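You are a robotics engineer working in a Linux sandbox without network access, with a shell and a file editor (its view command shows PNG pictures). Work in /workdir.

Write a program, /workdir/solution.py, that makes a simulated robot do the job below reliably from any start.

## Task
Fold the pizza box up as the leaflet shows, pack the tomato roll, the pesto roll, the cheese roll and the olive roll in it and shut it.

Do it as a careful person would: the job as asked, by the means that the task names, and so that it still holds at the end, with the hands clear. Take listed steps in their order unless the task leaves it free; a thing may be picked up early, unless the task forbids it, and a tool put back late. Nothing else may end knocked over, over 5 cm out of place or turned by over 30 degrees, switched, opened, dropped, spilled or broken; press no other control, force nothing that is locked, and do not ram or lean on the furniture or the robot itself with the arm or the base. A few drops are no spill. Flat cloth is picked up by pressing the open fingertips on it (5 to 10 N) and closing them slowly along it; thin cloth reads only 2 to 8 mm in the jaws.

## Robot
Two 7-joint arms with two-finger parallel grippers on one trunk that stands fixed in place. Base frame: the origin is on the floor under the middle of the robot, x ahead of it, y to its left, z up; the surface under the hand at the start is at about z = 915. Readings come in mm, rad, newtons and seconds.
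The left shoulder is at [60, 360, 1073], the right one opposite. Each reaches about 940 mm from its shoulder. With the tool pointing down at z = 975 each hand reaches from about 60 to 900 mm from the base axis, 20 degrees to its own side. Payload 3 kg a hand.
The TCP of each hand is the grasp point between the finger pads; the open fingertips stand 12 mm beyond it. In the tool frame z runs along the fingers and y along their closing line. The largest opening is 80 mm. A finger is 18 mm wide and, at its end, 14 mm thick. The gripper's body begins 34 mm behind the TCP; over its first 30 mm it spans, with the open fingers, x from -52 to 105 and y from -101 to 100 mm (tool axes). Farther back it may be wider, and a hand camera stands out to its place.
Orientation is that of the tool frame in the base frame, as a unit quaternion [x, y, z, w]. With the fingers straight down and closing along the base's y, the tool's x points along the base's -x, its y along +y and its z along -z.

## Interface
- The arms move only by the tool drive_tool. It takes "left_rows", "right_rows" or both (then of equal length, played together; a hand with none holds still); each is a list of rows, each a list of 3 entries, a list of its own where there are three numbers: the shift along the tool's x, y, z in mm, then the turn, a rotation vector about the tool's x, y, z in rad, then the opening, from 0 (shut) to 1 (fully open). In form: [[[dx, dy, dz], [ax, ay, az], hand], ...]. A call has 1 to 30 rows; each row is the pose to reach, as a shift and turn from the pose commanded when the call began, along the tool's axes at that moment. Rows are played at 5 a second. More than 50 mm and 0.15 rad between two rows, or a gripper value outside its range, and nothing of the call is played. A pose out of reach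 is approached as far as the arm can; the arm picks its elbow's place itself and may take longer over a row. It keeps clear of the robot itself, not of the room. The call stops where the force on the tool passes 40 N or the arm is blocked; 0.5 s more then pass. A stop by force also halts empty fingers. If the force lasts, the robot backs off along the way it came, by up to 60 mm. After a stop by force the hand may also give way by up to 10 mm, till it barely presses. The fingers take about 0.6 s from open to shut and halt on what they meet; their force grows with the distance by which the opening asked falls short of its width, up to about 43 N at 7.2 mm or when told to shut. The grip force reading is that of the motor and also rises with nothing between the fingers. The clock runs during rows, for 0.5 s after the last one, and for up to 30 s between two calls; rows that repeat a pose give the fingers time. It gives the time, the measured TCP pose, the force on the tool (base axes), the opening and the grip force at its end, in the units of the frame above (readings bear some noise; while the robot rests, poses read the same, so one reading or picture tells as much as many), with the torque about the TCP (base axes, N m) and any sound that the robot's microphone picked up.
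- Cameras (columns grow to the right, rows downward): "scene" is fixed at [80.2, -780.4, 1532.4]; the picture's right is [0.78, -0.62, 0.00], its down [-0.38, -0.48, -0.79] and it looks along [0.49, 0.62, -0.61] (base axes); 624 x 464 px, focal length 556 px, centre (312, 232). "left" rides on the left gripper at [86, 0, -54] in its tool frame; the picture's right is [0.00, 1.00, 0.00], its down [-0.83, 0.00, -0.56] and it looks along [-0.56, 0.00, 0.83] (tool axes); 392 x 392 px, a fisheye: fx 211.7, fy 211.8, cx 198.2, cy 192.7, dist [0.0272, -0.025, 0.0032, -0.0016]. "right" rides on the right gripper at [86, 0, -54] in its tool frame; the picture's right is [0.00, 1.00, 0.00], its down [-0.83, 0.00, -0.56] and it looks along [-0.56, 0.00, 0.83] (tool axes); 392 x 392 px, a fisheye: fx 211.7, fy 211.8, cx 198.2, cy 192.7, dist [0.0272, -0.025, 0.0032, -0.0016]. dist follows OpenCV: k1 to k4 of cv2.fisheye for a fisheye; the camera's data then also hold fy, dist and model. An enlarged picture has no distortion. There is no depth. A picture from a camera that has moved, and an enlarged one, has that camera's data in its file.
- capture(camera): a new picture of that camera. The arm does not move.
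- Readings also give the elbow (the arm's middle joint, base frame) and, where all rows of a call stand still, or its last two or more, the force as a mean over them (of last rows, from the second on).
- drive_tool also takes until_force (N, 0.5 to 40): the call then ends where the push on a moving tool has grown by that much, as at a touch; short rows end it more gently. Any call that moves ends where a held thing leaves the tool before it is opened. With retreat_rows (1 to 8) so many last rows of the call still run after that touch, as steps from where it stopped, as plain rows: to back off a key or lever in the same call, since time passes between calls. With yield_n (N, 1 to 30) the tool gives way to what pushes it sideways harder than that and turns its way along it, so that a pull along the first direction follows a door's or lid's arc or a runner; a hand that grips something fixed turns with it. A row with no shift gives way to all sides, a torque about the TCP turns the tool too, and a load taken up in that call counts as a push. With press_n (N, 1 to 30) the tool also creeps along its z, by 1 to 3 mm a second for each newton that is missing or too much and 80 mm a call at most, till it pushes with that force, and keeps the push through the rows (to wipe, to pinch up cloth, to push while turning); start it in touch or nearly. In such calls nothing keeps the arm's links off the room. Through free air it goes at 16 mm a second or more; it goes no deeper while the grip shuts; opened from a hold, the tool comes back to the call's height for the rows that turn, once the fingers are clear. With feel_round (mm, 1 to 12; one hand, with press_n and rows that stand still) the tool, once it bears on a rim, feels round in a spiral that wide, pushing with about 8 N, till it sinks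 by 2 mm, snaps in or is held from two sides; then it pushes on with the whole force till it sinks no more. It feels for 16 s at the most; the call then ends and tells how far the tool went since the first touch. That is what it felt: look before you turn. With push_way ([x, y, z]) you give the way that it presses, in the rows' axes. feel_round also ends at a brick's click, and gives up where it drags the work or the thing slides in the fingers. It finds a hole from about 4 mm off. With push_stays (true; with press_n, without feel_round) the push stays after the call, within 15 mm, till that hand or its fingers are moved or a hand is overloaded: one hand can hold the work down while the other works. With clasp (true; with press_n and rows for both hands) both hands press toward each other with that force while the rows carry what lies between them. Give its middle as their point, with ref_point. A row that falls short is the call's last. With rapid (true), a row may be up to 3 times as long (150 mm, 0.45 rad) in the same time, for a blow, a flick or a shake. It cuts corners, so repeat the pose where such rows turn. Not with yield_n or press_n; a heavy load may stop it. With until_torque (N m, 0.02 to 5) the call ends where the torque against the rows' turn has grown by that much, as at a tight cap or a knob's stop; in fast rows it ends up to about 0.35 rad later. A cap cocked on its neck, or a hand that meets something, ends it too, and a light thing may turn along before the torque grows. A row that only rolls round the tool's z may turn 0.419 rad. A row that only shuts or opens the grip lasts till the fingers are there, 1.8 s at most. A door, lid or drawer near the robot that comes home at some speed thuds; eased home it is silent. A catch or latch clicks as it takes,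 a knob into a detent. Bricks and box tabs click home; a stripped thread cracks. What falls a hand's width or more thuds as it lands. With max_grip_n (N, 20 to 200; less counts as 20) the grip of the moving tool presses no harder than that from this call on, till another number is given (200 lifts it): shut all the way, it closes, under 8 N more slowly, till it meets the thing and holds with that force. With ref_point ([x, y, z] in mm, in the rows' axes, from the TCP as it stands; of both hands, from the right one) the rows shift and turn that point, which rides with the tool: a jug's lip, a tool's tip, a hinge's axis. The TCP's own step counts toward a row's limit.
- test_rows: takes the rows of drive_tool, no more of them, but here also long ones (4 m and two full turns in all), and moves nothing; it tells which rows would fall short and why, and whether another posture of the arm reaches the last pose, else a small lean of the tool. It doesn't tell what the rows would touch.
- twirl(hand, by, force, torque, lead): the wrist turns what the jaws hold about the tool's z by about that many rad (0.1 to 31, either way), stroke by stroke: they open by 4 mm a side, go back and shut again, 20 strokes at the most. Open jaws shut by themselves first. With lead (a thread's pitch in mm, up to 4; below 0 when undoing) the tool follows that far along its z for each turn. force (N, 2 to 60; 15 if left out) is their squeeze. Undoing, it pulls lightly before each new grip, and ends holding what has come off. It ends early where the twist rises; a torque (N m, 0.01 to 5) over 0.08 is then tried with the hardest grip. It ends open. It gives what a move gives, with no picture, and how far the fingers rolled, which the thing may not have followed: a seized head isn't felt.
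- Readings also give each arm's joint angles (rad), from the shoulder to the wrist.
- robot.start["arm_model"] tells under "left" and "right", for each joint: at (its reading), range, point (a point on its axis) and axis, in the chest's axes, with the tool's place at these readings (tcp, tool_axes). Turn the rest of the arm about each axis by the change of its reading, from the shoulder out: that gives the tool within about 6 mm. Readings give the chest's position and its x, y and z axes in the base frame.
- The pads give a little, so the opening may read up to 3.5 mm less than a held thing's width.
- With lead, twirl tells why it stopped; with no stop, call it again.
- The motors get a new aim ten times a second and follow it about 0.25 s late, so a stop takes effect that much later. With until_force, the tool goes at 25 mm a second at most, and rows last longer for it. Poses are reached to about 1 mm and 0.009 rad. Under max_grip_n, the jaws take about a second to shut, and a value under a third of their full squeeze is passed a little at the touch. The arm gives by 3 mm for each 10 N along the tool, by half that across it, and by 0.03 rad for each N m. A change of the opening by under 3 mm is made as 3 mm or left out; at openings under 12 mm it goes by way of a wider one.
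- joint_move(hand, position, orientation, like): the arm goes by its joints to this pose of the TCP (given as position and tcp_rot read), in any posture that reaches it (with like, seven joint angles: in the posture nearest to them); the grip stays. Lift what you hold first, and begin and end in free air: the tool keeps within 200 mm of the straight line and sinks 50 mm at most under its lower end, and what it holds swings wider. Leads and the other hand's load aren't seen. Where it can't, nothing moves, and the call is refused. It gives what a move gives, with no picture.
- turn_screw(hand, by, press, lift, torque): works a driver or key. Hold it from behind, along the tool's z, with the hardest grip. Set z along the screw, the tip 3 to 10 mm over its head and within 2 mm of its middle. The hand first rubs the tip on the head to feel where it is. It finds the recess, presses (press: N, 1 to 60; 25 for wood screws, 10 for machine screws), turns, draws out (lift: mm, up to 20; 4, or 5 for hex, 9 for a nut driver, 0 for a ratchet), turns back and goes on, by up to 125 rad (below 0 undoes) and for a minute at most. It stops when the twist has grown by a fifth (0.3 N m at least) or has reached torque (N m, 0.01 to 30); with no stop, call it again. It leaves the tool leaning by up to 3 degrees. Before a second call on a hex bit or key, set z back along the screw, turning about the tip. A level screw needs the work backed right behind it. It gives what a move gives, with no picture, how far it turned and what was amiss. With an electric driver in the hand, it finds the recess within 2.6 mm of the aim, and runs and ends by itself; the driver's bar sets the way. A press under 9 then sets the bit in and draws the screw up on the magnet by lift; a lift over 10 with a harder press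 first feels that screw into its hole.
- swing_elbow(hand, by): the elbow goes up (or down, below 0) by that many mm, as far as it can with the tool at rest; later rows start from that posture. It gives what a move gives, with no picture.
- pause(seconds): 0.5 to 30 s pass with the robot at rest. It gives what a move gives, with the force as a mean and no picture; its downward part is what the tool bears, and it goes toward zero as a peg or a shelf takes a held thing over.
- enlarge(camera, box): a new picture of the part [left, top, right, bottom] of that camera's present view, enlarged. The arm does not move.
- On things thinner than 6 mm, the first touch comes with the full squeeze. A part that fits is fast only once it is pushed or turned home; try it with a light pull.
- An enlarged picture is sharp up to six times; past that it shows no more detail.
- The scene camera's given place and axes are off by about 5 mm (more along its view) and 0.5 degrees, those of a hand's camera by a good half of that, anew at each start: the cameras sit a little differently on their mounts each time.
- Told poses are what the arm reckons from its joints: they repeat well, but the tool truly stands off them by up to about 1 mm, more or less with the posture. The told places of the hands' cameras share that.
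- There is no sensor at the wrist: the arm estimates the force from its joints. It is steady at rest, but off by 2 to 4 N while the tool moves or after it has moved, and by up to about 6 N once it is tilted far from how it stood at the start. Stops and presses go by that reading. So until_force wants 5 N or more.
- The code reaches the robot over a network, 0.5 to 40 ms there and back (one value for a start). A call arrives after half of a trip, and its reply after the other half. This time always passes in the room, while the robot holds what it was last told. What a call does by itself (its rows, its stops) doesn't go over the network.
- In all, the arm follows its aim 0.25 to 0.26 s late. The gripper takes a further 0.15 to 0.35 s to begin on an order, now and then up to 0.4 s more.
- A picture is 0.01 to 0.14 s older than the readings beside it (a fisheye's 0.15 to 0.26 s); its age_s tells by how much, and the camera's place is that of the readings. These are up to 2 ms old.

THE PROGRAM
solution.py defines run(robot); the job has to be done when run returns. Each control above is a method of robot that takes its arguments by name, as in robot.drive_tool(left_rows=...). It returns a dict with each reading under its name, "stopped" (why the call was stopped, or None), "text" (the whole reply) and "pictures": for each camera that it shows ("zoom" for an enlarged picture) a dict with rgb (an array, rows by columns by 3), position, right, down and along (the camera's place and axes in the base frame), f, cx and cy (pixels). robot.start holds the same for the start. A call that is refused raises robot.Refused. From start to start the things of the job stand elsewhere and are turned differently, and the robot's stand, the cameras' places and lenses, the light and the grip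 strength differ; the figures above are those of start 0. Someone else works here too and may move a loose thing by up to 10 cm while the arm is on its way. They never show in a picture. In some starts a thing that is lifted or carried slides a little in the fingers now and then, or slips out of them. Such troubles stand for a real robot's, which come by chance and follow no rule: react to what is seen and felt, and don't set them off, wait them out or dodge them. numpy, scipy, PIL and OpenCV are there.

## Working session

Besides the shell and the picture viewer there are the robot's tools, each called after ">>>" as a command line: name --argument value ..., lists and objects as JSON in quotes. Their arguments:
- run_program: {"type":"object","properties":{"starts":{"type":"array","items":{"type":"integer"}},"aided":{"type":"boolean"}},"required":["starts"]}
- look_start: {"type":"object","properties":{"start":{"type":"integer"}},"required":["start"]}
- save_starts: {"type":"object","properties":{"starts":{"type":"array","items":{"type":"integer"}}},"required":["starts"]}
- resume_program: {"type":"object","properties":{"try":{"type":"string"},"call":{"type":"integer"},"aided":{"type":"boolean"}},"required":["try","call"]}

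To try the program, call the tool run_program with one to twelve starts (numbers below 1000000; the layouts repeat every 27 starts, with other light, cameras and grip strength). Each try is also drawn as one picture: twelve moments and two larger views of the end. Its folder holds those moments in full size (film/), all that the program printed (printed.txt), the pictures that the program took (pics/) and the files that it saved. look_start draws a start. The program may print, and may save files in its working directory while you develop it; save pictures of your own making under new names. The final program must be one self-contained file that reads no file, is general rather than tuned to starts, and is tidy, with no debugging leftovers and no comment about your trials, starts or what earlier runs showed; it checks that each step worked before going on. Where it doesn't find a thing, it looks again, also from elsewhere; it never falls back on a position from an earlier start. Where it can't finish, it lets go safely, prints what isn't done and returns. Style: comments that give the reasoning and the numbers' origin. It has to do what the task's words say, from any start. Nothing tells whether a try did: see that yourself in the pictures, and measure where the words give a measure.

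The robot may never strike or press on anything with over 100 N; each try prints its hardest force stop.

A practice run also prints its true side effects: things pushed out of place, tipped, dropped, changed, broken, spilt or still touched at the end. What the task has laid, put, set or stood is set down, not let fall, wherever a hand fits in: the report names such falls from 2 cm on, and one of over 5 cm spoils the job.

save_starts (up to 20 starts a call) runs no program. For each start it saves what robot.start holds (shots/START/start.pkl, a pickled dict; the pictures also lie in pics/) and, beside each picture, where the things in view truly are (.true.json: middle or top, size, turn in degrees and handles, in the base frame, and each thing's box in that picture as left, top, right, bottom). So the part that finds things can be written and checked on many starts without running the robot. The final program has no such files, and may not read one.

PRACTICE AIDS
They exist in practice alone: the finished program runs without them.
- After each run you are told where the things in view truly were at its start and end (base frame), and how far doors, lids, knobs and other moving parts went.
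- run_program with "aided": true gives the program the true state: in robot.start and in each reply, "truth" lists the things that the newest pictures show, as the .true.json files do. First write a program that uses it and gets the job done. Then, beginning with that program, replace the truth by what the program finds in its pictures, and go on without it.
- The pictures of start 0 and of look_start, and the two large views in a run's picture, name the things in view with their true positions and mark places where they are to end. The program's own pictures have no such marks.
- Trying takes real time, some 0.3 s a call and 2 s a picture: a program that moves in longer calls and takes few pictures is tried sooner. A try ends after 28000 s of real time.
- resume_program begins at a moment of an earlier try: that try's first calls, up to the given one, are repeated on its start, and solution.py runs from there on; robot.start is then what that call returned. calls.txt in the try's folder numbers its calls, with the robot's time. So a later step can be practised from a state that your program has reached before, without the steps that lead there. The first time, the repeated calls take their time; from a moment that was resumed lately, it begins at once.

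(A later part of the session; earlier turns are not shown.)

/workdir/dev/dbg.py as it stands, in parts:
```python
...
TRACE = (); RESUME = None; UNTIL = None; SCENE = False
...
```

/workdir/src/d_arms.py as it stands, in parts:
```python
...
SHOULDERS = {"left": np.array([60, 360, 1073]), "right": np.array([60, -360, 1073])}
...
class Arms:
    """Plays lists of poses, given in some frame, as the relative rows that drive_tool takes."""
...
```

```bash
cd /workdir && cat dev/fake.py; grep -n -B3 -A2 'near the other' runs/077_start9/calls.txt | cut -c1-260 | head -30
```

```text
# kinematic stand-in for the robot: reach, joint limits and clearances, no physics
import numpy as np,pickle,sys
from scipy.spatial.transform import Rotation as Rot
DH=[(0,.333,0),(0,0,-90),(0,.316,90),(.0825,0,90),(-.0825,.384,-90),(0,0,90),(.088,0,90)]
LO=np.array([-2.862,-1.728,-2.862,-3.037,-2.862,.017,-2.862]); HI=np.array([2.862,1.728,2.862,-.105,2.862,3.717,2.862])
SP={1:[(0,-.08,0,.055),(0,-.03,0,.06),(0,0,-.12,.06),(0,0,-.17,.06),(0,0,-.25,.07)],2:[(0,0,.03,.055),(0,0,.08,.055),(0,-.12,0,.055),(0,-.17,0,.055)],
3:[(0,0,-.06,.05),(0,0,-.1,.06),(.08,.06,0,.052),(.08,.02,0,.052)],4:[(0,0,.02,.052),(0,0,.06,.052),(-.08,.095,0,.055),(-.08,.06,0,.052)],
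5:[(0,.03,0,.05),(0,.082,0,.05),(0,0,-.22,.055),(0,.03,-.17,.055),(0,.05,-.12,.048),(0,.06,-.06,.048)],
6:[(0,0,0,.05),(.04,.015,0,.05),(.085,.035,0,.05),(.085,-.02,0,.05)],7:[(0,0,.07,.046),(.02,.04,.08,.025),(.04,.02,.08,.025),(.04,.06,.085,.02),(.06,.04,.085,.02)]}
HS=[(0,y,z,r) for y in(-78,-45,-15,15,45,78) for z,r in((-57,24),(-80,26))]+[(86,0,-60,20),(60,0,-70,16),(0,0,0,14),(0,0,-20,20)]
def Tm(a,d,al,q):
    ca,sa=np.cos(np.radians(al)),np.sin(np.radians(al)); c,s=np.cos(q),np.sin(q)
    return np.array([[c,-s,0,a*1000],[s*ca,c*ca,-sa,-sa*d*1000],[s*sa,c*sa,ca,ca*d*1000],[0,0,0,1]])
class Arm:
    def __init__(s,h,j):
        s.h=h; s.g=1 if h=='right' else -1; s.B=np.eye(4); s.B[:3,3]=[60,-360*s.g,740]
        s.q=np.array([s.g*j[0],j[1],s.g*j[2],-j[3],s.g*j[4],np.pi-j[5],s.g*(j[6]+np.pi/4)])
        s.E=np.eye(4); s.E[2,3]=207; s.E[:3,:3]=Rot.from_rotvec([0,0,np.pi-s.g*np.pi/4]).as_matrix()
    def fk(s,q):
        T=s.B; L=[]
        for (a,d,al),x in zip(DH,q): T=T@Tm(a,d,al,x); L.append(T)
        return L,T@s.E
    def ik(s,p,R):
        q=s.q.copy()
        for i in range(60):
            L,T=s.fk(q); e=np.r_[(p-T[:3,3])/300,Rot.from_matrix(R@T[:3,:3].T).as_rotvec()]
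            if i>4 and np.linalg.norm(e)<3e-4: break
            O=np.array([l[:3,3] for l in L]); Z=np.array([l[:3,2] for l in L])
            J=np.r_[np.cross(Z,T[:3,3]-O).T/300,Z.T]
            x=(2*q-LO-HI)/(HI-LO)
            if q[3]>-.48 and (np.linalg.pinv(J)@e)[3]>0: J[:,3]=0
            W=np.diag(np.where(abs(x)>.985,.02,1)); Ji=W@J.T@np.linalg.inv(J@W@J.T+(2e-4+.05*(e@e)*(i>8))*np.eye(6))
            dq=Ji@e
            if i<5:
                y=np.cross([0,0,1.],O[4]-O[1]); y/=np.linalg.norm(y); g=np.r_[np.cross(Z[:3],O[3]-O[:3])@y/300,0,0,0,0]
                n=-.25*x**15-.6*g*((O[3]-O[1])@y/300); n[2]-=.1*q[2]
                dq=dq+(np.eye(7)-Ji@J)@n
            dq*=min(1,.2/max(1e-9,abs(dq).max())); q=np.clip(q+dq,LO,HI); q[3]=min(q[3],-.47)
        L,T=s.fk(q); e=np.linalg.norm(p-T[:3,3])+300*np.linalg.norm(Rot.from_matrix(R@T[:3,:3].T).as_rotvec())
        if e<25: s.q=q
        return e
    def spheres(s):
        L,T=s.fk(s.q); o=[]
        for k,v in SP.items():
            v=np.array(v)*1000; o.append(np.c_[v[:,:3]@L[k-1][:3,:3].T+L[k-1][:3,3],v[:,3],np.full(len(v),k)])
        v=np.array(HS,float); o.append(np.c_[v[:,:3]@T[:3,:3].T+T[:3,3],v[:,3],np.full(len(v),8)])
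        return np.vstack(o)
class Refused(Exception): pass
class Fake:
    fake=True; Refused=Refused
    def __init__(s,start=0,box=None,xe=435,say=True):
        st=pickle.load(open(f'/workdir/shots/{start}/start.pkl','rb')); s.A={h:Arm(h,st[h+'_joint angles']) for h in('left','right')}
        s.w={'left':80,'right':80}; s.t=0; s.box=box; s.xe=xe; s.cmd={h:a.fk(a.q)[1] for h,a in s.A.items()}; s.pics=st['pictures']; s.start=s.reply(); s.rep=''
    def reply(s):
        r={'stopped':None,'text':'','t':round(s.t,1),'pictures':s.pics,'truth':[{'name':'pizza box','centre':[s.box[0],s.box[1],916],'yaw':s.box[2],'tilt':0}]}
        for h,a in s.A.items():
            T=s.cmd[h]; r.update({h+'_position':T[:3,3].tolist(),h+'_tcp_rot':Rot.from_matrix(T[:3,:3]).as_quat().tolist(),h+'_ft_force':[0,0,0],h+'_torque':[0,0,0],h+'_gripper_width':s.w[h],h+'_grip_force':0,h+'_joint angles':a.q.tolist(),h+'_elbow':a.fk(a.q)[0][3][:3,3].tolist()})
        return r
    def capture(s,**k): return s.reply()
    enlarge=pause=swing_elbow=capture
    def gap(s):
        a,b=s.A['left'].spheres(),s.A['right'].spheres(); D=np.linalg.norm(a[:,None,:3]-b[None,:,:3],axis=2)-a[:,None,3]-b[None,:,3]
        i,j=np.unravel_index(D.argmin(),D.shape); return D[i,j],int(a[i,4]),int(b[j,4])
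    def drive_tool(s,left_rows=None,right_rows=None,**k):
        rows={h:r for h,r in(('left',left_rows),('right',right_rows)) if r}; c0=dict(s.cmd); g=(999,0,0); err={h:0 for h in rows}; lim={h:(9,0) for h in rows}; low={h:999 for h in rows}
        for i in range(len(next(iter(rows.values())))):
            for h,r in rows.items():
                D=np.eye(4); D[:3,3]=r[i][0]; D[:3,:3]=Rot.from_rotvec(r[i][1]).as_matrix(); T=c0[h]@D
                assert np.linalg.norm(T[:3,3]-s.cmd[h][:3,3])<50.01, 'row too long'
                s.cmd[h]=T; s.w[h]=max(2.6,80*r[i][2]); a=s.A[h]
                err[h]=max(err[h],a.ik(T[:3,3],T[:3,:3])); m=np.minimum(a.q-LO,HI-a.q); m[3]=min(m[3],-.47-a.q[3]); lim[h]=min(lim[h],(m.min(),m.argmin()+1))
                P=a.spheres(); P=P[(P[:,4]>2)&((P[:,4]<8)|(P[:,3]>20))]; dx=np.maximum(0,s.xe-P[:,0]); low[h]=min(low[h],(np.hypot(dx,np.maximum(0,P[:,2]-915))-P[:,3]).min())
            g=min(g,s.gap()); s.t+=.2
        s.t+=.5; s.res=(g,err,lim,low)
        s.rep=f'gap {g[0]:.0f} L{g[1]}R{g[2]} '+' '.join(f"{h[0]}: "+(f'ERR {err[h]:.0f} ' if err[h]>1 else '')+f'lim {lim[h][0]:.2f} j{lim[h][1]} low {low[h]:.0f}' for h in rows)
        return s.reply()
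def where(f,fr):
    a,b=f.A['left'].spheres(),f.A['right'].spheres(); D=np.linalg.norm(a[:,None,:3]-b[None,:,:3],axis=2)-a[:,None,3]-b[None,:,3]
    i,j=np.unravel_index(D.argmin(),D.shape); return f"L{fr.from_room(a[i,:3]).round()} R{fr.from_room(b[j,:3]).round()} qL {f.A['left'].q.round(1)} qR {f.A['right'].q.round(1)}"
```

```bash
cd /workdir && W=1 G=60 python3 dev/dry2.py 12 9 13 5 7 2>&1 | grep -E 'start|far wing|raise the back|   t ' | cut -c1-260; grep -n -B4 'near the other\|STOP' runs/077_start9/log.txt | grep -E 'fit ok|STOP|at \[' | cut -c1-220 | head -20; tail -5 runs/077_start9/calls.txt | cut -c1-200
```

```text
start 12 (674.0, -289.0, 157.0) 535
   start the front wall start_front_wall gap 50 L8R6 r: lim 0.49 j4 low 73  L[ 125. -367.  303.] R[ 136. -276.  219.] qL [-0.5  0.   0.  -1.8 -0.   1.8 -0.2] qR [ 0.6  0.2  0.  -2.2 -0.8  1.8  0.2]
   start the front wall start_front_wall gap 50 L8R6 r: lim 0.49 j4 low 73  L[ 125. -367.  303.] R[228. -93. 232.] qL [-0.5  0.   0.  -1.8 -0.   1.8 -0.2] qR [ 0.3 -0.1 -0.1 -2.6  0.1  2.7 -0.6]
   t 570 nearside:90,-289 backwall:90,-197 boxdown:60,-182
start 9 (701.0, -257.0, 153.0) 535
   start the front wall start_front_wall gap 50 L8R6 r: lim 0.51 j4 low 73  L[ 125. -367.  303.] R[ 136. -276.  219.] qL [-0.4 -0.   0.  -1.9  0.   1.8 -0.1] qR [ 0.7  0.2  0.  -2.1 -0.8  1.8  0.2]
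   start the front wall start_front_wall gap 50 L8R6 r: lim 0.51 j4 low 73  L[ 125. -367.  303.] R[233. -85. 230.] qL [-0.4 -0.   0.  -1.9  0.   1.8 -0.1] qR [ 0.4 -0.  -0.1 -2.5  0.1  2.7 -0.5]
   t 567 nearside:90,-257 backwall:90,-203 boxdown:60,-188
start 13 (720.0, -223.0, 165.0) 585
   start the front wall start_front_wall gap 50 L8R6 r: lim 0.71 j4 low 73  L[ 125. -367.  303.] R[ 136. -276.  219.] qL [-0.3  0.1  0.  -1.8 -0.   1.8 -0. ] qR [ 0.7  0.4  0.  -1.8 -0.8  1.7  0.1]
   start the front wall start_front_wall gap 50 L8R6 r: lim 0.71 j4 low 73  L[ 125. -367.  303.] R[236. -79. 229.] qL [-0.3  0.1  0.  -1.8 -0.   1.8 -0. ] qR [ 0.3  0.1  0.  -2.3  0.   2.6 -0.5]
   t 568 nearside:90,-219 backwall:60,-112 nearwing:90,-112 boxdown:60,-97
start 5 (701.0, -186.0, 176.0) 535
   start the front wall start_front_wall gap 50 L8R6 r: lim 0.59 j4 low 73  L[ 125. -367.  303.] R[ 136. -276.  219.] qL [-0.3 -0.1  0.1 -2.   0.   1.9 -0. ] qR [ 0.8  0.4  0.  -1.9 -0.7  1.7  0.2]
   start the front wall start_front_wall gap 50 L8R6 r: lim 0.59 j4 low 73  L[ 125. -367.  303.] R[241. -67. 227.] qL [-0.3 -0.1  0.1 -2.   0.   1.9 -0. ] qR [ 0.4  0.  -0.  -2.4  0.   2.7 -0.4]
   t 561 nearside:90,-189 backwall:80,-74 nearwing:90,-74
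start 7 (715.0, -87.0, 150.0) 535
   start the front wall start_front_wall gap 50 L8R6 r: lim 0.75 j4 low 73  L[ 125. -367.  303.] R[ 136. -276.  219.] qL [-0.2 -0.2  0.1 -2.   0.   1.9  0.2] qR [ 0.9  0.6 -0.  -1.6 -0.7  1.5  0.2]
   start the front wall start_front_wall gap 50 L8R6 r: lim 0.75 j4 low 73  L[ 125. -367.  303.] R[137. -21. 277.] qL [-0.2 -0.2  0.1 -2.   0.   1.9  0.2] qR [ 0.6  0.1  0.  -2.3 -0.   2.6 -0.2]
   t 560 nearside:90,-95 backwall:70,-41 nearwing:90,-41
155:    m146 roll_over:1260 t291 L [ 30.7 -81.2  11.5] e [0.7 0.8 2. ] F [ 2.5  0.6 -0.4] w 24.4 g 9.0 STOP stopped in row 2 (left hand): the held thing left the tool; the commanded pose is now the measured one 
199-  at [ 622.8 -246.7  181.9] depth 86.0
203:    m186 fold_on_lid:1341 t382 L [ 26.6 -91.1  19.4] e [ 0.1 -1.8 -0.6] F [-0.5  0.3 -0.5] w 9.2 g 41.3 STOP stopped in row 3 (left hand): the arm was blocked (arm near the other arm); the commanded pose is now the m
221-  at [ 624.9 -246.4  180.9] depth 88.0
222:    m203 fold_on_lid:1338 t414 L [ 29.7 -92.   20.2] e [-0.3  0.1 -0.3] F [1.1 1.2 0. ] w 9.2 g 41.1 R [-83.2 217.7 130.7] e [ 3.4  0.5 47.5] F [-4.2 -0.3  2.3] w 79.9 g 0.0 STOP stopped in row 17 (left hand): the ar
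414 786.8 s drive_tool
415 788.2 s drive_tool
416 789.9 s drive_tool
417 789.9 s capture
418 790.1 s capture
```

```bash
cd /workdir && cat dev/dbg.py; cat dev/mk.py; sed -n 196,226p runs/077_start9/log.txt | cut -c1-230
```

```text
# ===== development harness (not part of the program) =====
import pickle, base64, traceback
np.set_printoptions(precision=1, suppress=True, linewidth=200)
_log = open('log.txt', 'w')
def L(*a):
    _log.write(' '.join(str(x) for x in a) + '\n'); _log.flush()
def _tn(name):
    if isinstance(name, str):
        return 'pizza box ' + {'front': 'front wall', 'top': 'wall top', 'inner': 'inner wall', 'back': 'back wall', 'lid': 'lid', 'flap': 'lid flap'}[name]
    side = 'right' if name[1] == 1 else 'left'
    return f'pizza box {side} ' + ('side' if name[0] == 'side' else 'lid wing' if name[0] == 'wing' else ('back' if name[2] == 1 else 'front') + ' ear')
class Spy:
    def __init__(s, r, n=0):
        s.r = r; s.n = n; s.start = r.start; s.Refused = r.Refused; s.T = {}; s.t = r.start.get('t', 0)
    def __getattr__(s, k):
        def call(**a):
            s.n += 1
            r = getattr(s.r, k)(**a)
            s.t = r.get('t', s.t); s.last = r
            if r.get('truth') and r.get('pictures'): s.T = {t['name']: t for t in r['truth']}
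            return r
        return call
    def angles(s):
        sh = lambda n: n[10:].replace('right ', 'N').replace('left ', 'F').replace('lid ', '').replace('front ear', 'fe').replace('back ear', 'be').replace(' wall', '').replace('wall ', '')
        return ' '.join(f"{sh(n)}={t['now']:.0f}" for n, t in sorted(s.T.items()) if 'now' in t and n.startswith('pizza') and abs(t['now']) > .5)
def _err(job, fr=None):
    b = job.robot.T.get('pizza box'); fr = fr or job.box
    if not b: return ''
    d = fr.from_room([*b['centre'][:2], TABLE])
    return f"true-est u {d[0]:.1f} v {d[1]:.1f} yaw {wrap(b['yaw'] - fr.yaw):.1f} tilt {b['tilt']}"
def _wrap(cls, name, after):
    f = getattr(cls, name)
    def g(s, *a, **k):
        r = f(s, *a, **k); after(s, r, *a, **k); return r
    setattr(cls, name, g)
_fits = []
_fit_box = fit_box
def fit_box(*a, **k):
    f = _fit_box(*a, **k); _fits.append(f); return f
_jfit = Job.fit
def _fit(s, view, anywhere=False):
    _fits.clear(); free = list(s.unsure); other = dict(s.unsure); before = (tuple(s.box), dict(s.angles)); r = _jfit(s, view, anywhere)
    f = next((f for f in _fits if f.frame is s.box), None) or max(_fits, key=lambda f: f.share)
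    pickle.dump(dict(lens=dict(view.lens), white=view.white, mount=view.mount.copy(), frame=tuple(f.frame), angles=dict(f.angles), free=free, other=other, before=before, T=s.robot.T), open(f'v{s.robot.n}.pkl', 'wb'))
    sh = lambda k: k if isinstance(k, str) else k[0] + ''.join('+' if x > 0 else '-' for x in k[1:])
    L(f"  #{s.robot.n} fit {'ok' if r else 'BAD'} {np.array(f.frame)} share {f.share:.2f} doubt {f.doubt:.1f}", *[f"{sh(k)}:{(s.angles if r else f.angles)[k]:.0f}/{s.robot.T.get(_tn(k), {}).get('now', '')}" for k in free], _err(s, f.frame), '|', s.robot.angles())
    return r
Job.fit = _fit
_wrap(Job, 'calibrate', lambda s, r, h, v: L('  calib', h, s.cameras[h].mount, f'share {_fits[-1].share:.2f}', _err(s)))
_wrap(Job, 'measure_room', lambda s, r: L('  room', *[s.counter.to_room([0, s.room[w], 0])[1].round() for w in (FRONT, BACK)], 'counter', np.array(s.counter)))
_wrap(Job, 'slide', lambda s, r, *a, **k: L('  at', np.array(s.box), 'depth', -s.counter.from_room([s.box.x, s.box.y, TABLE])[0].round()))
_wrap(Job, 'count_packed', lambda s, r: L('  packed', np.array(s.packed).tolist(), 'astray', np.array(s.astray).tolist()))
_wrap(Job, 'loose_rolls', lambda s, r: L('  loose', np.round(r).tolist(), 'true', [s.box.from_room(s.robot.T[k + ' roll']['centre']).round().tolist() for k in FILLINGS if k + ' roll' in s.robot.T]))
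_print = print
def print(*a):
    L('!!', *a); _print(' '.join(map(str, a))[:170])
_mv = Arms.move
def _move(s, frame, **k):
    hs = [h for h in SHOULDERS if h in k]; aim = {h: k[h][-1] for h in hs}
    who = [f for f in traceback.extract_stack() if f.name not in ('move', '_move')][-1]
    try: return _mv(s, frame, **k)
    finally:
        r = s.reading; o = []
        for h in hs:
            m = frame.from_room(s.measured(h, 0).tip)
            o.append(f"{h[0].upper()} {m} e {m - aim[h].tip} F {frame.axes.T @ r[h + '_ft_force']} w {r[h + '_gripper_width']} g {r[h + '_grip_force']}")
        x = [l for l in r['text'].split('\n') if l.startswith('heard') or 'reach' in l]
        L(f"    {'M' if x else 'm'}{s.robot.n} {who.name}:{who.lineno} t{r['t']:.0f}", *o, ('STOP ' + r['stopped'][:110]) if r['stopped'] else '', x or '')
        if TRACE and who.name in TRACE:
            s.robot.capture(camera='scene'); L('      >', s.robot.angles())
Arms.move = _move
TRACE = (); RESUME = None; UNTIL = None; SCENE = False
_att = Job.attempt; _steps = Job.steps; _init = Job.__init__; _sf = open('states.txt', 'w')
class _Until(Exception): pass
def _attempt(job, title, action, check):
    st = {k: (tuple(v) if isinstance(v, Frame) else v) for k, v in job.__dict__.items() if k in ('box', 'counter', 'angles', 'unsure', 'room', 'holder', 'packed', 'astray')}
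    st['cameras'] = {h: tuple(c) for h, c in job.cameras.items()}
    st['aim'] = {h: tuple(p) for h, p in job.arms.aim.items()}; st['clicks'] = job.arms.clicks
    st['start'] = {k: v for k, v in job.robot.start.items() if k.endswith(('_position', '_tcp_rot', 'angles'))}
    _sf.write(repr((job.robot.n, title, base64.b64encode(pickle.dumps(st)).decode())) + '\n'); _sf.flush()
    if UNTIL and UNTIL in title: raise _Until
    L(f'== {title} call {job.robot.n} t {job.robot.t:.0f}')
    _att(job, title, action, check)
    if SCENE: job.robot.capture(camera='scene'); L('  end', job.robot.angles(), _err(job))
def _jsteps(job):
    st = _steps(job)
    return st[[s[0] for s in st].index(RESUME[1]):] if RESUME else st
def _jinit(job, robot):
    _init(job, robot)
    if RESUME:
        st = pickle.loads(base64.b64decode(RESUME[2])); robot.start.update(st.pop('start'))
        job.arms.reading = robot.last; job.arms.aim = {h: Pose(*p) for h, p in st.pop('aim').items()}; job.arms.clicks = st.pop('clicks')
        job.__dict__.update(st); job.unsure = {k: job.angles[k] for k in job.unsure}; job.cameras = {h: Camera(*c) for h, c in job.cameras.items()}; job.box = Frame(*job.box); job.counter = job.counter and Frame(*job.counter)
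Job.attempt = _attempt; Job.steps = _jsteps; Job.__init__ = _jinit
_run = run; _spy = []
def run(robot):
    spy = Spy(robot, RESUME[0] if RESUME else 0); _spy[:] = [spy]
    if RESUME:
        spy.start = dict(spy.pause(seconds=0.5)); spy.start['pictures'] = {h: {'rgb': np.zeros((392, 392, 3))} for h in SHOULDERS}
    try: _run(spy)
    except _Until: pass
    except Exception as e:
        print('CRASH', repr(e)[:120], [f'{f.name}:{f.lineno}' for f in traceback.extract_tb(e.__traceback__)][-4:]); L(traceback.format_exc())
    spy.capture(camera='scene'); L('  end t', spy.t, spy.angles())
_fr = find_rolls
def find_rolls(view, frame, around, reach):
    r = _fr(view, frame, around, reach)
    if reach == 90: L('  near rolls', np.round([x.spot - around for x in r]).tolist(), 'true', [np.round(frame.from_room(t['centre'])[:2] - around, 1).tolist() for n, t in _spy[0].T.items() if n.endswith(' roll') and np.abs(frame.from_room(t['centre'])[:2] - around).max() < 20])
    return r
# mk.py [clean] [from=RUNDIR:step] [until=step] [trace=a,b] : build solution.py
import sys,ast
s=''.join(open(f'/workdir/src/{f}.py').read().rstrip('\n')+'\n\n\n' for f in('a_model','b_vision','c_things','d_arms','e_poses','f_job')).rstrip('\n')+'\n'
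if 'clean' not in sys.argv:
    s+=open('/workdir/dev/dbg.py').read()
    for a in sys.argv[1:]:
        k,v=a.split('=')
        if k=='from':
            d,st=v.replace('+',' ').split(':'); r=[x for x in map(ast.literal_eval,open(f'/workdir/runs/{d}/states.txt')) if st in x[1]][0]; s+=f'RESUME={r!r}\n'; print('resume',d,'call',r[0])
        if k=='until': s+=f'UNTIL={v.replace(chr(43),chr(32))!r}\n'
        if k=='trace': s+=f'TRACE={tuple(v.split(","))!r}\n'
        if k=='extra': s+=open(f'/workdir/dev/{v}.py').read()
        if k=='scene': s+=f'SCENE={v}\n'
open('/workdir/solution.py','w').write(s); compile(s,'solution.py','exec')
    m181 look:902 t373 R [ 34.8 180.1 274.4] e [0.8 0.1 0.4] F [-2.3 -0.9 -2.6] w 79.9 g 0.0  
  #182 fit ok [ 622.8 -246.7  181.9] share 0.72 doubt 0.4 back:31/ true-est u -2.2 v -0.6 yaw -0.9 tilt 0 | front=90 inner=91 Fbe=90 Ffe=90 Fside=89 flap=1 Nbe=88 Nfe=90 Nside=89 top=90
== fold in the far wing call 182 t 373
  at [ 622.8 -246.7  181.9] depth 86.0
    m183 fold_on_lid:1338 t378 L [ 26.7 -93.2  19.2] e [ 0.3 -0.3 -1.2] F [ 0.4 -1.2 -0.9] w 9.2 g 40.5 R [-86.1 195.6 110.1] e [0.4 0.4 0.2] F [-2.9 -1.3  0.8] w 79.9 g 0.1  
    m184 fold_on_lid:1339 t380 R [-86.4 239.6  23. ] e [ 0.1 -0.4  0.6] F [-1.9 -3.   0.7] w 79.9 g 0.0  
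    m185 fold_on_lid:1340 t381 R [-68.2 240.2  22.2] e [ 0.3  0.2 -0.2] F [-1.8 -0.5 -0.4] w 79.9 g 0.0  
    m186 fold_on_lid:1341 t382 L [ 26.6 -91.1  19.4] e [ 0.1 -1.8 -0.6] F [-0.5  0.3 -0.5] w 9.2 g 41.3 STOP stopped in row 3 (left hand): the arm was blocked (arm near the other arm); the commanded pose is now the meas 
!! fold in the far wing: stopped in row 3 (left hand): the arm was blocked (arm near the other arm); the commanded pose is now the measured one
    m187 withdraw:1629 t383 R [-68.3 240.   22.4] e [-0.2 -0.6  0.2] F [-1.5 -1.8 -1.8] w 79.9 g 0.0  
    m188 withdraw:1629 t384 R [-85.6 240.2  68.7] e [ 0.2 -0.4 -0.3] F [-1.3 -1.  -1.2] w 79.9 g 0.1  
    M189 withdraw:1629 t386 R [-84.4 239.6 191.9] e [  1.5  -0.9 -23.1] F [ 0.4 -1.4 -0.2] w 79.9 g 0.1  ['right hand out of reach, approached as far as the arm can: row 6 (row 6: joint 1 at its end (1 is at the shoulder); short b
    m190 rest:898 t390 R [ 70.5 400.  264.1] e [ 0.5 -0.   0.1] F [-0.7 -0.8 -1.1] w 79.9 g 0.1  
    m191 back_off:1640 t391 L [ 27.1 -89.5  20. ] e [ 0.6 -0.2  0. ] F [0.5 0.5 0.9] w 9.2 g 40.9  
    m192 let_go:1052 t393 L [ 27.  -89.3  20. ] e [ 0.5 -0.   0. ] F [0.4 0.1 1.4] w 34.0 g 0.1  
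    m193 let_go:1053 t394 L [ 26.3 -89.8  80. ] e [-0.1 -0.5  0. ] F [ 0.2  0.8 -0.6] w 34.0 g 0.0  
    m194 withdraw:1629 t396 L [ 26.6 -89.6  80. ] e [ 0.1 -0.3  0. ] F [ 0.6  1.2 -1. ] w 50.3 g 0.1  
    m195 withdraw:1629 t397 L [ 27.  -89.8 129.9] e [ 0.6 -0.5 -0.1] F [1.3 0.9 0.6] w 50.3 g 0.1  
    m196 withdraw:1629 t398 L [ 26.5 -89.3 214.4] e [-0.  -0.  -0.6] F [ 1.4  2.  -0.3] w 50.3 g 0.1  
    m197 rest:898 t401 L [  70.  -500.   262.8] e [-0.   0.  -1.2] F [ 1.8  1.3 -0.6] w 79.9 g 0.0  
    m198 look:902 t403 R [-11.3 209.9 193.5] e [-0.5 -0.7 -0.5] F [-0.6 -1.4  0.1] w 79.9 g 0.0  
  #199 fit ok [ 624.9 -246.4  180.9] share 0.86 doubt 0.7 back:4/5.2 wing-:17/13.3 true-est u 0.9 v -0.4 yaw 0.1 tilt 0 | back=5 Fbe=89 Fwing=13 Fside=89 lid=-2 flap=1 Nbe=88 Nside=89
    m200 hold_front_wall:1112 t407 L [ 30.4 -88.8  74.3] e [ 0.4 -0.3 -0.7] F [-0.5 -0.3 -0.8] w 31.4 g 0.0  
    m201 hold_front_wall:1113 t408 L [ 30.2 -88.7  19.7] e [ 0.2 -0.2 -0.3] F [0.6 0.2 0.4] w 31.4 g 0.1  
    m202 grasp:1038 t410 L [ 30.2 -88.6  19.7] e [ 0.2 -0.1 -0.3] F [0.6 0.1 0.2] w 9.2 g 41.6  
  at [ 624.9 -246.4  180.9] depth 88.0
    m203 fold_on_lid:1338 t414 L [ 29.7 -92.   20.2] e [-0.3  0.1 -0.3] F [1.1 1.2 0. ] w 9.2 g 41.1 R [-83.2 217.7 130.7] e [ 3.4  0.5 47.5] F [-4.2 -0.3  2.3] w 79.9 g 0.0 STOP stopped in row 17 (left hand): the arm was blocked 
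!! fold in the far wing: stopped in row 17 (left hand): the arm was blocked (arm near the other arm); the commanded pose is now the measured one
    m204 withdraw:1629 t415 R [-83.  216.5 131.7] e [ 0.1 -1.2  1. ] F [-1.1 -1.5  1.7] w 79.9 g 0.1  
    m205 withdraw:1629 t416 R [-99.2 205.8 177.2] e [ 0.8 -1.   0.7] F [-2.6 -0.3 -1.4] w 79.9 g 0.1  
    m206 withdraw:1629 t417 R [-100.   206.   215.7] e [-0.1 -0.8  0.7] F [ 1.  -2.1  1.2] w 79.9 g 0.0  
```

```bash
cd /workdir && python3 - <<'E'
s=open('dev/dbg.py').read()
s=s.replace("""        if TRACE and who.name in TRACE:""","""        _jl.write(f"{s.robot.n} {who.name}:{who.lineno} " + ' '.join(f"{h[0].upper()} q {np.array(r[h + '_joint angles'])} el {np.round(r[h + '_elbow']).astype(int)}" for h in SHOULDERS) + '\\n'); _jl.flush()
        if TRACE and who.name in TRACE:""")
s=s.replace("_mv = Arms.move\n","_mv = Arms.move; _jl = open('joints.txt', 'w')\n")
open('dev/dbg.py','w').write(s)
E
python3 dev/mk.py until=near+wing
```

```text
(no output)
```

>>> run_program --starts '[9,12]' --aided true

```text
start 9: the program ran to its end; ended at 428 s after 214 calls; force stops 1, the hardest at 40 N; side effects: pizza box front is still touched; pizza box inner is still touched; picture: runs/078_start9/film.png
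truly, at the start (base frame, mm): pizza box middle [701.0, -257.0, 916.0], turned 153.0 degrees; tomato roll middle [700.0, 117.0, 929.0], turned 12.0 degrees; pizza box inside top [700.0, -259.0, 918.0], turned 153.0 degrees; pesto roll middle [618.0, 99.0, 929.0], turned 82.0 degrees; cheese roll middle [718.0, 35.0, 929.0], turned 152.0 degrees; olive roll middle [635.0, 17.0, 929.0], turned -138.0 degrees; small baking tin middle [668.0, 67.0, 920.0], turned 12.0 degrees; kitchen scale tare button middle [826.0, 177.0, 934.0], slid to -0.0 (shut 0.0, open 2.0); pizza box right back ear middle [551.0, -310.0, 916.0], turned to 0.0 degrees (shut 90.0, open 0.0); pizza box right lid wing middle [508.0, -417.0, 916.0], turned to 0.0 degrees (shut 90.0, open 0.0); pizza box right side middle [602.0, -207.0, 916.0], turned to 0.0 degrees (shut 90.0, open 0.0); pizza box back wall middle [649.0, -361.0, 916.0], turned to -0.0 degrees (shut 90.0, open 0.0); toaster browning dial middle [827.0, 10.0, 953.0], turned to 100.0 degrees (shut 0.0, open 250.0); pizza box lid middle [599.0, -459.0, 916.0], turned to -0.0 degrees (shut 90.0, open 0.0); kitchen scale middle [910.0, 235.0, 924.0], turned -88.0 degrees; kettle switch middle [863.0, 428.0, 953.0], turned to 0.0 degrees (shut 0.0, open 14.0)
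truly, at the end (base frame, mm): pizza box middle [624.0, -265.0, 917.0], turned -177.0 degrees; tomato roll middle [700.0, 117.0, 929.0], turned 12.0 degrees; pizza box inside top [624.0, -267.0, 918.0], turned -177.0 degrees; pesto roll middle [618.0, 99.0, 929.0], turned 82.0 degrees; cheese roll middle [718.0, 35.0, 929.0], turned 152.0 degrees; olive roll middle [635.0, 17.0, 929.0], turned -138.0 degrees; pizza box right front ear middle [562.0, -180.0, 942.0], turned to 89.6 degrees (shut 90.0, open 0.0); pizza box inner wall middle [620.0, -180.0, 941.0], turned to 91.5 degrees (shut 90.0, open 0.0); pizza box front wall middle [620.0, -173.0, 941.0], turned to 89.5 degrees (shut 90.0, open 0.0); pizza box wall top middle [620.0, -177.0, 965.0], turned to 89.1 degrees (shut 90.0, open 0.0); pizza box right side middle [538.0, -269.0, 941.0], turned to 89.1 degrees (shut 90.0, open 0.0); pizza box left side middle [711.0, -261.0, 941.0], turned to 89.1 degrees (shut 90.0, open 0.0); pizza box right back ear middle [569.0, -358.0, 941.0], turned to 86.8 degrees (shut 90.0, open 0.0); pizza box left lid wing middle [718.0, -490.0, 936.0], turned to 90.6 degrees (shut 90.0, open 0.0); pizza box lid middle [636.0, -491.0, 917.0], turned to -1.0 degrees (shut 90.0, open 0.0); pizza box left back ear middle [689.0, -351.0, 941.0], turned to 87.2 degrees (shut 90.0, open 0.0)
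truly, parts that move: kitchen scale tare button slides from 0 (shut) to 2 (open) mm: -0 at the start, -0 to -0 on the way, -0 at the end; pizza box right back ear turns from 90 (shut) to 0 (open) degrees: 0 at the start, 0 to 149.9 on the way, 86.8 at the end; pizza box right lid wing turns from 90 (shut) to 0 (open) degrees: 0 at the start, -0.1 to 0.1 on the way, 0 at the end; pizza box right side turns from 90 (shut) to 0 (open) degrees: 0 at the start, -0.1 to 96.8 on the way, 89.1 at the end; pizza box back wall turns from 90 (shut) to 0 (open) degrees: -0 at the start, -2.7 to 7.1 on the way, 0.7 at the end; toaster browning dial turns from 0 (shut) to 250 (open) degrees: 100 at the start, 100 to 100 on the way, 100 at the end; pizza box lid turns from 90 (shut) to 0 (open) degrees: -0 at the start, -3.5 to 10.8 on the way, -1 at the end; kettle switch turns from 0 (shut) to 14 (open) degrees: 0 at the start, 0 to 0 on the way, 0 at the end
draw the blank to the counter's edge: stopped in row 28 (right hand): the force on the tool passed its limit at 40 N (the readings are from after the stop); the commanded

start 12: the program ran to its end; ended at 411 s after 203 calls; force stops 0; side effects: pizza box front is still touched; pizza box inner is still touched; picture: runs/078_start12/film.png
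truly, at the start (base frame, mm): pizza box middle [674.0, -289.0, 916.0], turned 157.0 degrees; tomato roll middle [664.0, 23.0, 929.0], turned -177.0 degrees; pizza box inside top [673.0, -290.0, 918.0], turned 157.0 degrees; pesto roll middle [748.0, 27.0, 929.0], turned -107.0 degrees; cheese roll middle [660.0, 107.0, 929.0], turned -37.0 degrees; olive roll middle [744.0, 111.0, 929.0], turned 33.0 degrees; pizza box right side middle [572.0, -246.0, 916.0], turned to -0.0 degrees (shut 90.0, open 0.0); pizza box right back ear middle [527.0, -352.0, 916.0], turned to 0.0 degrees (shut 90.0, open 0.0); pizza box back wall middle [629.0, -395.0, 916.0], turned to -0.0 degrees (shut 90.0, open 0.0); pizza box right front ear middle [617.0, -138.0, 916.0], turned to -0.0 degrees (shut 90.0, open 0.0); pizza box front wall middle [718.0, -182.0, 916.0], turned to -0.0 degrees (shut 90.0, open 0.0); pizza box right lid wing middle [492.0, -461.0, 916.0], turned to 0.0 degrees (shut 90.0, open 0.0); pizza box wall top middle [729.0, -157.0, 916.0], turned to -0.0 degrees (shut 90.0, open 0.0); pizza box left side middle [776.0, -331.0, 916.0], turned to -0.0 degrees (shut 90.0, open 0.0); pizza box lid middle [586.0, -497.0, 916.0], turned to -0.0 degrees (shut 90.0, open 0.0); pizza box left back ear middle [731.0, -437.0, 916.0], turned to 0.0 degrees (shut 90.0, open 0.0)
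truly, at the end (base frame, mm): pizza box middle [616.0, -210.0, 917.0], turned 180.0 degrees; tomato roll middle [664.0, 23.0, 929.0], turned -177.0 degrees; pizza box inside top [616.0, -212.0, 918.0], turned 180.0 degrees; pesto roll middle [748.0, 27.0, 929.0], turned -107.0 degrees; cheese roll middle [660.0, 107.0, 929.0], turned -37.0 degrees; olive roll middle [744.0, 111.0, 929.0], turned 33.0 degrees; pizza box right front ear middle [558.0, -122.0, 942.0], turned to 89.6 degrees (shut 90.0, open 0.0); pizza box inner wall middle [616.0, -125.0, 942.0], turned to 92.1 degrees (shut 90.0, open 0.0); pizza box front wall middle [616.0, -119.0, 941.0], turned to 89.5 degrees (shut 90.0, open 0.0); pizza box wall top middle [616.0, -122.0, 965.0], turned to 88.5 degrees (shut 90.0, open 0.0); pizza box right side middle [529.0, -210.0, 941.0], turned to 89.0 degrees (shut 90.0, open 0.0); pizza box left side middle [703.0, -210.0, 941.0], turned to 89.1 degrees (shut 90.0, open 0.0); pizza box right back ear middle [556.0, -301.0, 941.0], turned to 84.5 degrees (shut 90.0, open 0.0); pizza box left lid wing middle [697.0, -440.0, 936.0], turned to 91.7 degrees (shut 90.0, open 0.0); pizza box lid middle [616.0, -437.0, 917.0], turned to -1.0 degrees (shut 90.0, open 0.0); pizza box left back ear middle [676.0, -300.0, 941.0], turned to 87.6 degrees (shut 90.0, open 0.0)
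truly, parts that move: pizza box right side turns from 90 (shut) to 0 (open) degrees: -0 at the start, -0 to 97.7 on the way, 89 at the end; pizza box right back ear turns from 90 (shut) to 0 (open) degrees: 0 at the start, 0 to 151.7 on the way, 84.5 at the end; pizza box back wall turns from 90 (shut) to 0 (open) degrees: -0 at the start, -5.2 to 31.5 on the way, 1 at the end; pizza box right front ear turns from 90 (shut) to 0 (open) degrees: -0 at the start, -0 to 122.3 on the way, 89.6 at the end; pizza box front wall turns from 90 (shut) to 0 (open) degrees: -0 at the start, -0 to 90.6 on the way, 89.5 at the end; pizza box right lid wing turns from 90 (shut) to 0 (open) degrees: 0 at the start, -0.1 to 0.1 on the way, 0 at the end; pizza box wall top turns from 90 (shut) to 0 (open) degrees: -0 at the start, -0 to 98.1 on the way, 88.5 at the end; pizza box left side turns from 90 (shut) to 0 (open) degrees: -0 at the start, -0 to 136.4 on the way, 89.1 at the end
```

```bash
cd /workdir && grep -n -B8 -A3 '!!' runs/078_start9/log.txt | cut -c1-200 | head -30; grep -A22 '== raise the back wall' runs/078_start9/log.txt | cut -c1-220; tail -5 runs/078_start9/log.txt | cut -c1-250
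```

```text
10-  calib right [ 2.2  1.3  2.2 -0.3 -0.1  0.1] share 0.95 true-est u 2.0 v 0.4 yaw -0.2 tilt 0
11-    m8 look:902 t14 R [ 44.4  59.7 204.4] e [ 0.4 -0.3  0.4] F [-3.8 -4.4  0.2] w 79.9 g 0.1  
12-== draw the blank to the counter's edge call 9 t 14
13-    m10 look:902 t16 R [-15.8 119.8 203.3] e [ 0.2 -0.2 -0.7] F [ 0.4 -1.2  0.2] w 79.9 g 0.1  
14-  #11 fit ok [ 703.  -258.1  153.2] share 0.97 doubt 0.4 true-est u 2.3 v -0.0 yaw -0.2 tilt 0 | 
15-    m12 square_blank:1001 t20 R [140.1 239.9  11.3] e [ 0.6 -0.1 -0.2] F [-0.8 -1.2 -2.3] w 55.9 g 0.0  
16-    m13 square_blank:1002 t21 R [139.4 240.    1.7] e [-0.1  0.   0.2] F [ 1.7 -1.1 -2.9] w 55.9 g 0.1  
17-    m14 square_blank:1003 t27 R [ -4.1 265.7   1.3] e [24.   1.5 -0.2] F [ 1.4 -0.6 -3.2] w 55.9 g 0.1 STOP stopped in row 28 (right hand): the force on the tool passed its limit at 40 N (the readi
18:!! draw the blank to the counter's edge: stopped in row 28 (right hand): the force on the tool passed its limit at 40 N (the readings are from after the stop); the commanded pose is now the measure
19-    m15 withdraw:1629 t29 R [ -4.2 265.8   1.1] e [-0.   0.1 -0.2] F [ 1.5 -0.6 -3.2] w 72.2 g 0.2  
20-    m16 withdraw:1629 t30 R [ -4.5 265.5  50.4] e [-0.   0.1 -0.9] F [ 1.2  0.  -3.4] w 72.2 g 0.1  
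21-    m17 withdraw:1629 t32 R [ -4.1 265.6 215.2] e [0.4 0.2 0.2] F [ 0.8 -2.9 -2.8] w 72.2 g 0.0  
== raise the back wall call 192 t 380
  at [ 626.9 -264.9  182.7] depth 90.0
    m193 raise_back_wall:1318 t382 L [ 32.1 -91.   19. ] e [-0.2 -0.8 -1.6] F [0.9 1.  0.4] w 9.2 g 40.9 R [ -0.2 320.9 141.5] e [-0.2  0.3  0.4] F [-1.9 -2.  -2.5] w 79.9 g 0.1  
    m194 raise_back_wall:1319 t384 R [ -0.5 321.1  19.9] e [-0.5  0.5 -1.2] F [-2.5 -1.9 -0.6] w 79.9 g 0.1  
    m195 raise_back_wall:1320 t385 R [ -0.7 296.7  17.4] e [-0.7  1.5 -0.2] F [-1.6  2.1 -2.4] w 79.9 g 0.0  
    m196 raise_back_wall:1321 t386 L [ 31.8 -87.6  18.3] e [-0.4 -0.3 -1.7] F [0.8 0.3 0.3] w 9.2 g 41.3 R [ -0.1 284.3  70.2] e [-0.1  0.7 -0.8] F [-0.1 -1.5  0.2] w 79.9 g 0.1  
    m197 raise_back_wall:1322 t392 R [  0.6  35.3 266.6] e [ 0.6  1.3 -0.1] F [-1.   0.8 -3.5] w 79.9 g 0.1  
    m198 raise_back_wall:1323 t394 R [ -0.1 229.4 227. ] e [-0.1  1.5 -0.8] F [-2.5 -1.8 -0.2] w 79.9 g 0.2  
    m199 look:902 t396 R [ 34.1 181.  273.6] e [ 0.1  1.  -0.4] F [-0.8 -3.4 -1.6] w 79.9 g 0.0  
  #200 fit ok [ 624.4 -265.9  182.8] share 0.78 doubt 0.4 back:31/ true-est u 0.3 v -0.9 yaw 0.2 tilt 0 | front=90 inner=91 Fbe=87 Ffe=90 Fside=89 flap=1 Nbe=87 Nfe=90 Nside=89 top=89
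== fold in the far wing call 200 t 396
  at [ 624.4 -265.9  182.8] depth 87.0
    m201 fold_on_lid:1338 t400 L [ 29.3 -92.9  19.4] e [-0.2 -1.1 -1.1] F [-0.7  0.9 -1.8] w 9.2 g 41.1 R [-86.3 196.  109.5] e [0.2 0.5 0. ] F [-1.4 -0.3 -0.9] w 79.9 g 0.1  
    m202 fold_on_lid:1339 t402 R [-87.1 240.2  22.8] e [-0.6  0.2  0.4] F [-3.2  0.5 -1. ] w 79.9 g 0.1  
    m203 fold_on_lid:1340 t403 R [-69.4 239.8  21.9] e [-0.9 -0.2 -0.5] F [-2.8 -0.6  0. ] w 79.9 g 0.1  
    m204 fold_on_lid:1341 t404 L [ 29.8 -89.   18.9] e [ 0.2 -0.6 -1.1] F [ 0.7  1.9 -1. ] w 9.2 g 40.3  
    m205 fold_on_lid:1343 t406 R [-67.5 241.8   4.4] e [0.3 1.8 0.4] F [-2.2 -0.1  1.5] w 79.9 g 0.0  
    m206 fold_on_lid:1346 t408 R [-67.5 241.4   2.5] e [ 0.3  1.4 -1.5] F [ 4.7 -2.7 19.3] w 79.9 g 0.6  
    m207 fold_on_lid:1347 t414 R [-44.9 241.3  10.4] e [-2.6  1.3 -1.7] F [-0.7 -0.4 20.3] w 30.0 g 0.0  
    m208 fold_on_lid:1348 t418 R [-44.8 241.2  10.1] e [-2.6  1.2 -2. ] F [-1.7 -0.5 20.2] w 30.0 g 0.1  
    m209 fold_on_lid:1349 t420 R [-50.8 241.3  13.4] e [-0.7  1.3 -2.6] F [ 1.5 -1.4 21.4] w 46.2 g 0.0  
    m210 fold_on_lid:1352 t422 R [-50.7 240.4  16.6] e [ -0.6   0.4 -15.3] F [-1.3 -1.9 -2.5] w 46.6 g 1.0  
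    m211 fold_on_lid:1354 t423 R [-54.4 220.8  69.1] e [ -0.3   1.6 -15.6] F [-1.2 -0.7 -2.1] w 70.7 g 0.0  
    m210 fold_on_lid:1352 t422 R [-50.7 240.4  16.6] e [ -0.6   0.4 -15.3] F [-1.3 -1.9 -2.5] w 46.6 g 1.0  
    m211 fold_on_lid:1354 t423 R [-54.4 220.8  69.1] e [ -0.3   1.6 -15.6] F [-1.2 -0.7 -2.1] w 70.7 g 0.0  
    m212 look:902 t427 R [-10.  211.5 178.4] e [  0.8   0.9 -15.6] F [-1.8 -0.9 -2.7] w 79.9 g 0.1  
  #213 fit ok [ 626.5 -265.   182.7] share 0.76 doubt 0.6 back:0/ wing-:93/90.6 true-est u 2.5 v -0.1 yaw 0.3 tilt 0 | front=90 inner=92 Ffe=90 Fwing=91 Fside=89 lid=-1 Nbe=87 Nfe=90 Nside=89 top=89
  end t 426.7 front=90 inner=92 Fbe=87 Fwing=91 Fside=89 lid=-1 Nbe=87 Nfe=90 Nside=89 top=89
```

```bash
cd /workdir && for s in 9 12; do echo == $s; grep -E 'hold_near_side|roll_over|seat|pinch_back|raise_back|fold_on_lid|slide' runs/078_start$s/joints.txt | awk 'NR%4==0' | cut -c1-200 | tail -22; done
```

```text
== 9
113 hold_near_side:1103 L q [ 0.4  0.7  0.5  1.1 -0.3  1.5  0.3] el [ 285  223 1266] R q [ 0.1 -0.  -0.1  2.5  0.8  0.6 -2.2] el [ 131 -363 1392]
131 hold_near_side:1103 L q [-0.2  0.   0.6  1.8 -0.   1.3 -0.6] el [ 139  328 1388] R q [ 0.1 -0.   0.2  2.5  0.1  0.5 -1.4] el [ 135 -338 1390]
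142 hold_near_side:1103 L q [-0.2  0.   0.6  1.8 -0.   1.3 -0.6] el [ 139  328 1388] R q [ 0.1 -0.  -0.1  2.5  0.8  0.7 -2.2] el [ 134 -363 1391]
156 roll_over:1260 L q [ 0.5  0.9  0.4  1.  -0.3  1.3  0.9] el [ 290  178 1217] R q [ 0.1  0.  -0.1  2.4  0.6  0.9 -2.1] el [ 146 -365 1388]
160 roll_over:1260 L q [ 0.5  0.9  0.4  1.1 -0.3  1.2  1. ] el [ 293  178 1212] R q [ 0.1  0.  -0.1  2.4  0.6  0.9 -2.1] el [ 146 -365 1388]
164 roll_over:1260 L q [ 0.5  0.9  0.4  1.1 -0.3  1.2  1. ] el [ 295  182 1213] R q [ 0.1  0.  -0.2  2.4  0.6  0.9 -2.1] el [ 146 -365 1388]
168 seat_tabs:1278 L q [ 0.5  0.9  0.4  1.2 -0.3  1.2  1. ] el [ 294  188 1223] R q [ 0.1  0.  -0.2  2.4  0.6  0.9 -2.1] el [ 146 -365 1388]
179 pinch_back_ear:1299 L q [ 0.5  0.8  0.4  1.2 -0.3  1.2  1. ] el [ 291  188 1226] R q [ 0.   0.  -0.1  2.4  0.3  0.7 -1.6] el [ 156 -368 1385]
183 pinch_back_ear:1304 L q [ 0.5  0.8  0.4  1.2 -0.3  1.2  1. ] el [ 291  188 1227] R q [ 0.  -0.1 -0.1  2.4  0.2  0.9 -1.6] el [ 116 -369 1395]
189 pinch_back_ear:1303 L q [ 0.5  0.8  0.4  1.2 -0.3  1.2  1. ] el [ 291  188 1227] R q [-0.1  0.5  0.1  1.8  0.2  1.  -2. ] el [ 275 -366 1318]
195 raise_back_wall:1320 L q [ 0.4  0.8  0.5  1.4 -0.3  1.   1. ] el [ 292  212 1248] R q [-0.2  0.4 -0.3  1.8  0.4  1.  -0.7] el [ 253 -411 1331]
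201 fold_on_lid:1338 L q [ 0.4  0.8  0.5  1.4 -0.2  0.9  0.9] el [ 292  218 1253] R q [ 0.2  0.7 -0.3  1.2 -0.1  1.6  1.4] el [ 322 -343 1267]
205 fold_on_lid:1343 L q [ 0.5  0.8  0.4  1.2 -0.3  1.2  1. ] el [ 289  188 1230] R q [ 0.   0.5 -0.3  1.7  0.2  0.9  1.2] el [ 283 -377 1311]
209 fold_on_lid:1349 L q [ 0.5  0.8  0.4  1.2 -0.3  1.2  1. ] el [ 290  188 1228] R q [-0.   0.3 -0.2  2.1  0.3  0.4  1. ] el [ 240 -382 1345]
== 12
106 hold_near_side:1105 L q [-1.9 -0.9  2.1  1.   0.8  1.6 -0.1] el [ 206  117 1236] R q [ 0.3 -0.1 -0.3  2.6  0.7  0.6 -2.2] el [ 105 -374 1396]
122 hold_near_side:1105 L q [-1.2 -0.3  1.5  1.8  0.3  1.3 -0.9] el [ 108  252 1378] R q [ 0.2 -0.1  0.1  2.6  0.1  0.5 -1.4] el [ 109 -344 1395]
133 hold_near_side:1105 L q [-1.2 -0.3  1.5  1.8  0.3  1.3 -0.9] el [ 109  253 1378] R q [ 0.3 -0.1 -0.3  2.6  0.7  0.6 -2.2] el [ 105 -374 1396]
144 roll_over:1260 L q [-2.  -1.   2.5  1.   0.6  1.3  0.6] el [ 220  104 1196] R q [ 0.2 -0.  -0.3  2.5  0.6  0.8 -2. ] el [ 128 -370 1392]
148 roll_over:1260 L q [-1.9 -1.   2.5  1.   0.6  1.3  0.6] el [ 219  100 1191] R q [ 0.2 -0.  -0.3  2.5  0.6  0.8 -2. ] el [ 129 -370 1392]
152 seat_tabs:1273 L q [-1.9 -1.   2.4  1.1  0.6  1.2  0.5] el [ 211  101 1202] R q [ 0.2 -0.  -0.3  2.5  0.6  0.8 -2. ] el [ 128 -370 1392]
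156 seat_tabs:1282 L q [-1.9 -1.   2.4  1.1  0.6  1.2  0.5] el [ 212   99 1197] R q [ 0.2 -0.  -0.3  2.5  0.6  0.8 -2. ] el [ 128 -370 1392]
167 pinch_back_ear:1301 L q [-1.9 -1.   2.4  1.1  0.6  1.3  0.5] el [ 211  100 1200] R q [ 1.5 -0.3 -1.5  2.5 -0.2  0.6 -1.1] el [ 132 -454 1377]
173 pinch_back_ear:1300 L q [-1.9 -1.   2.4  1.1  0.6  1.3  0.5] el [ 211   99 1199] R q [ 0.4  0.5 -0.5  1.8  0.4  1.  -2.1] el [ 264 -314 1324]
179 slide:1136 L q [-1.8 -0.8  2.4  1.4  0.6  1.1  0.4] el [ 183  116 1252] R q [ 0.3  0.  -0.5  1.9  0.   1.2 -0.6] el [ 156 -368 1385]
185 raise_back_wall:1321 L q [-1.8 -0.8  2.3  1.5  0.6  1.1  0.4] el [ 181  115 1252] R q [ 0.4  0.2 -0.7  2.1  0.1  0.9 -0.3] el [ 190 -359 1372]
191 fold_on_lid:1339 L q [-1.8 -0.7  2.4  1.6  0.7  1.   0.3] el [ 178  129 1272] R q [ 0.2  0.7 -0.5  1.3  0.2  1.5  1.3] el [ 327 -342 1260]
195 fold_on_lid:1346 L q [-1.8 -0.8  2.3  1.4  0.6  1.2  0.4] el [ 181  113 1249] R q [ 0.3  0.5 -0.5  1.9  0.3  0.9  1.3] el [ 270 -336 1322]
199 fold_on_lid:1352 L q [-1.8 -0.8  2.3  1.4  0.6  1.1  0.4] el [ 180  113 1250] R q [ 0.3  0.3 -0.4  2.2  0.4  0.4  1.1] el [ 219 -347 1358]
```

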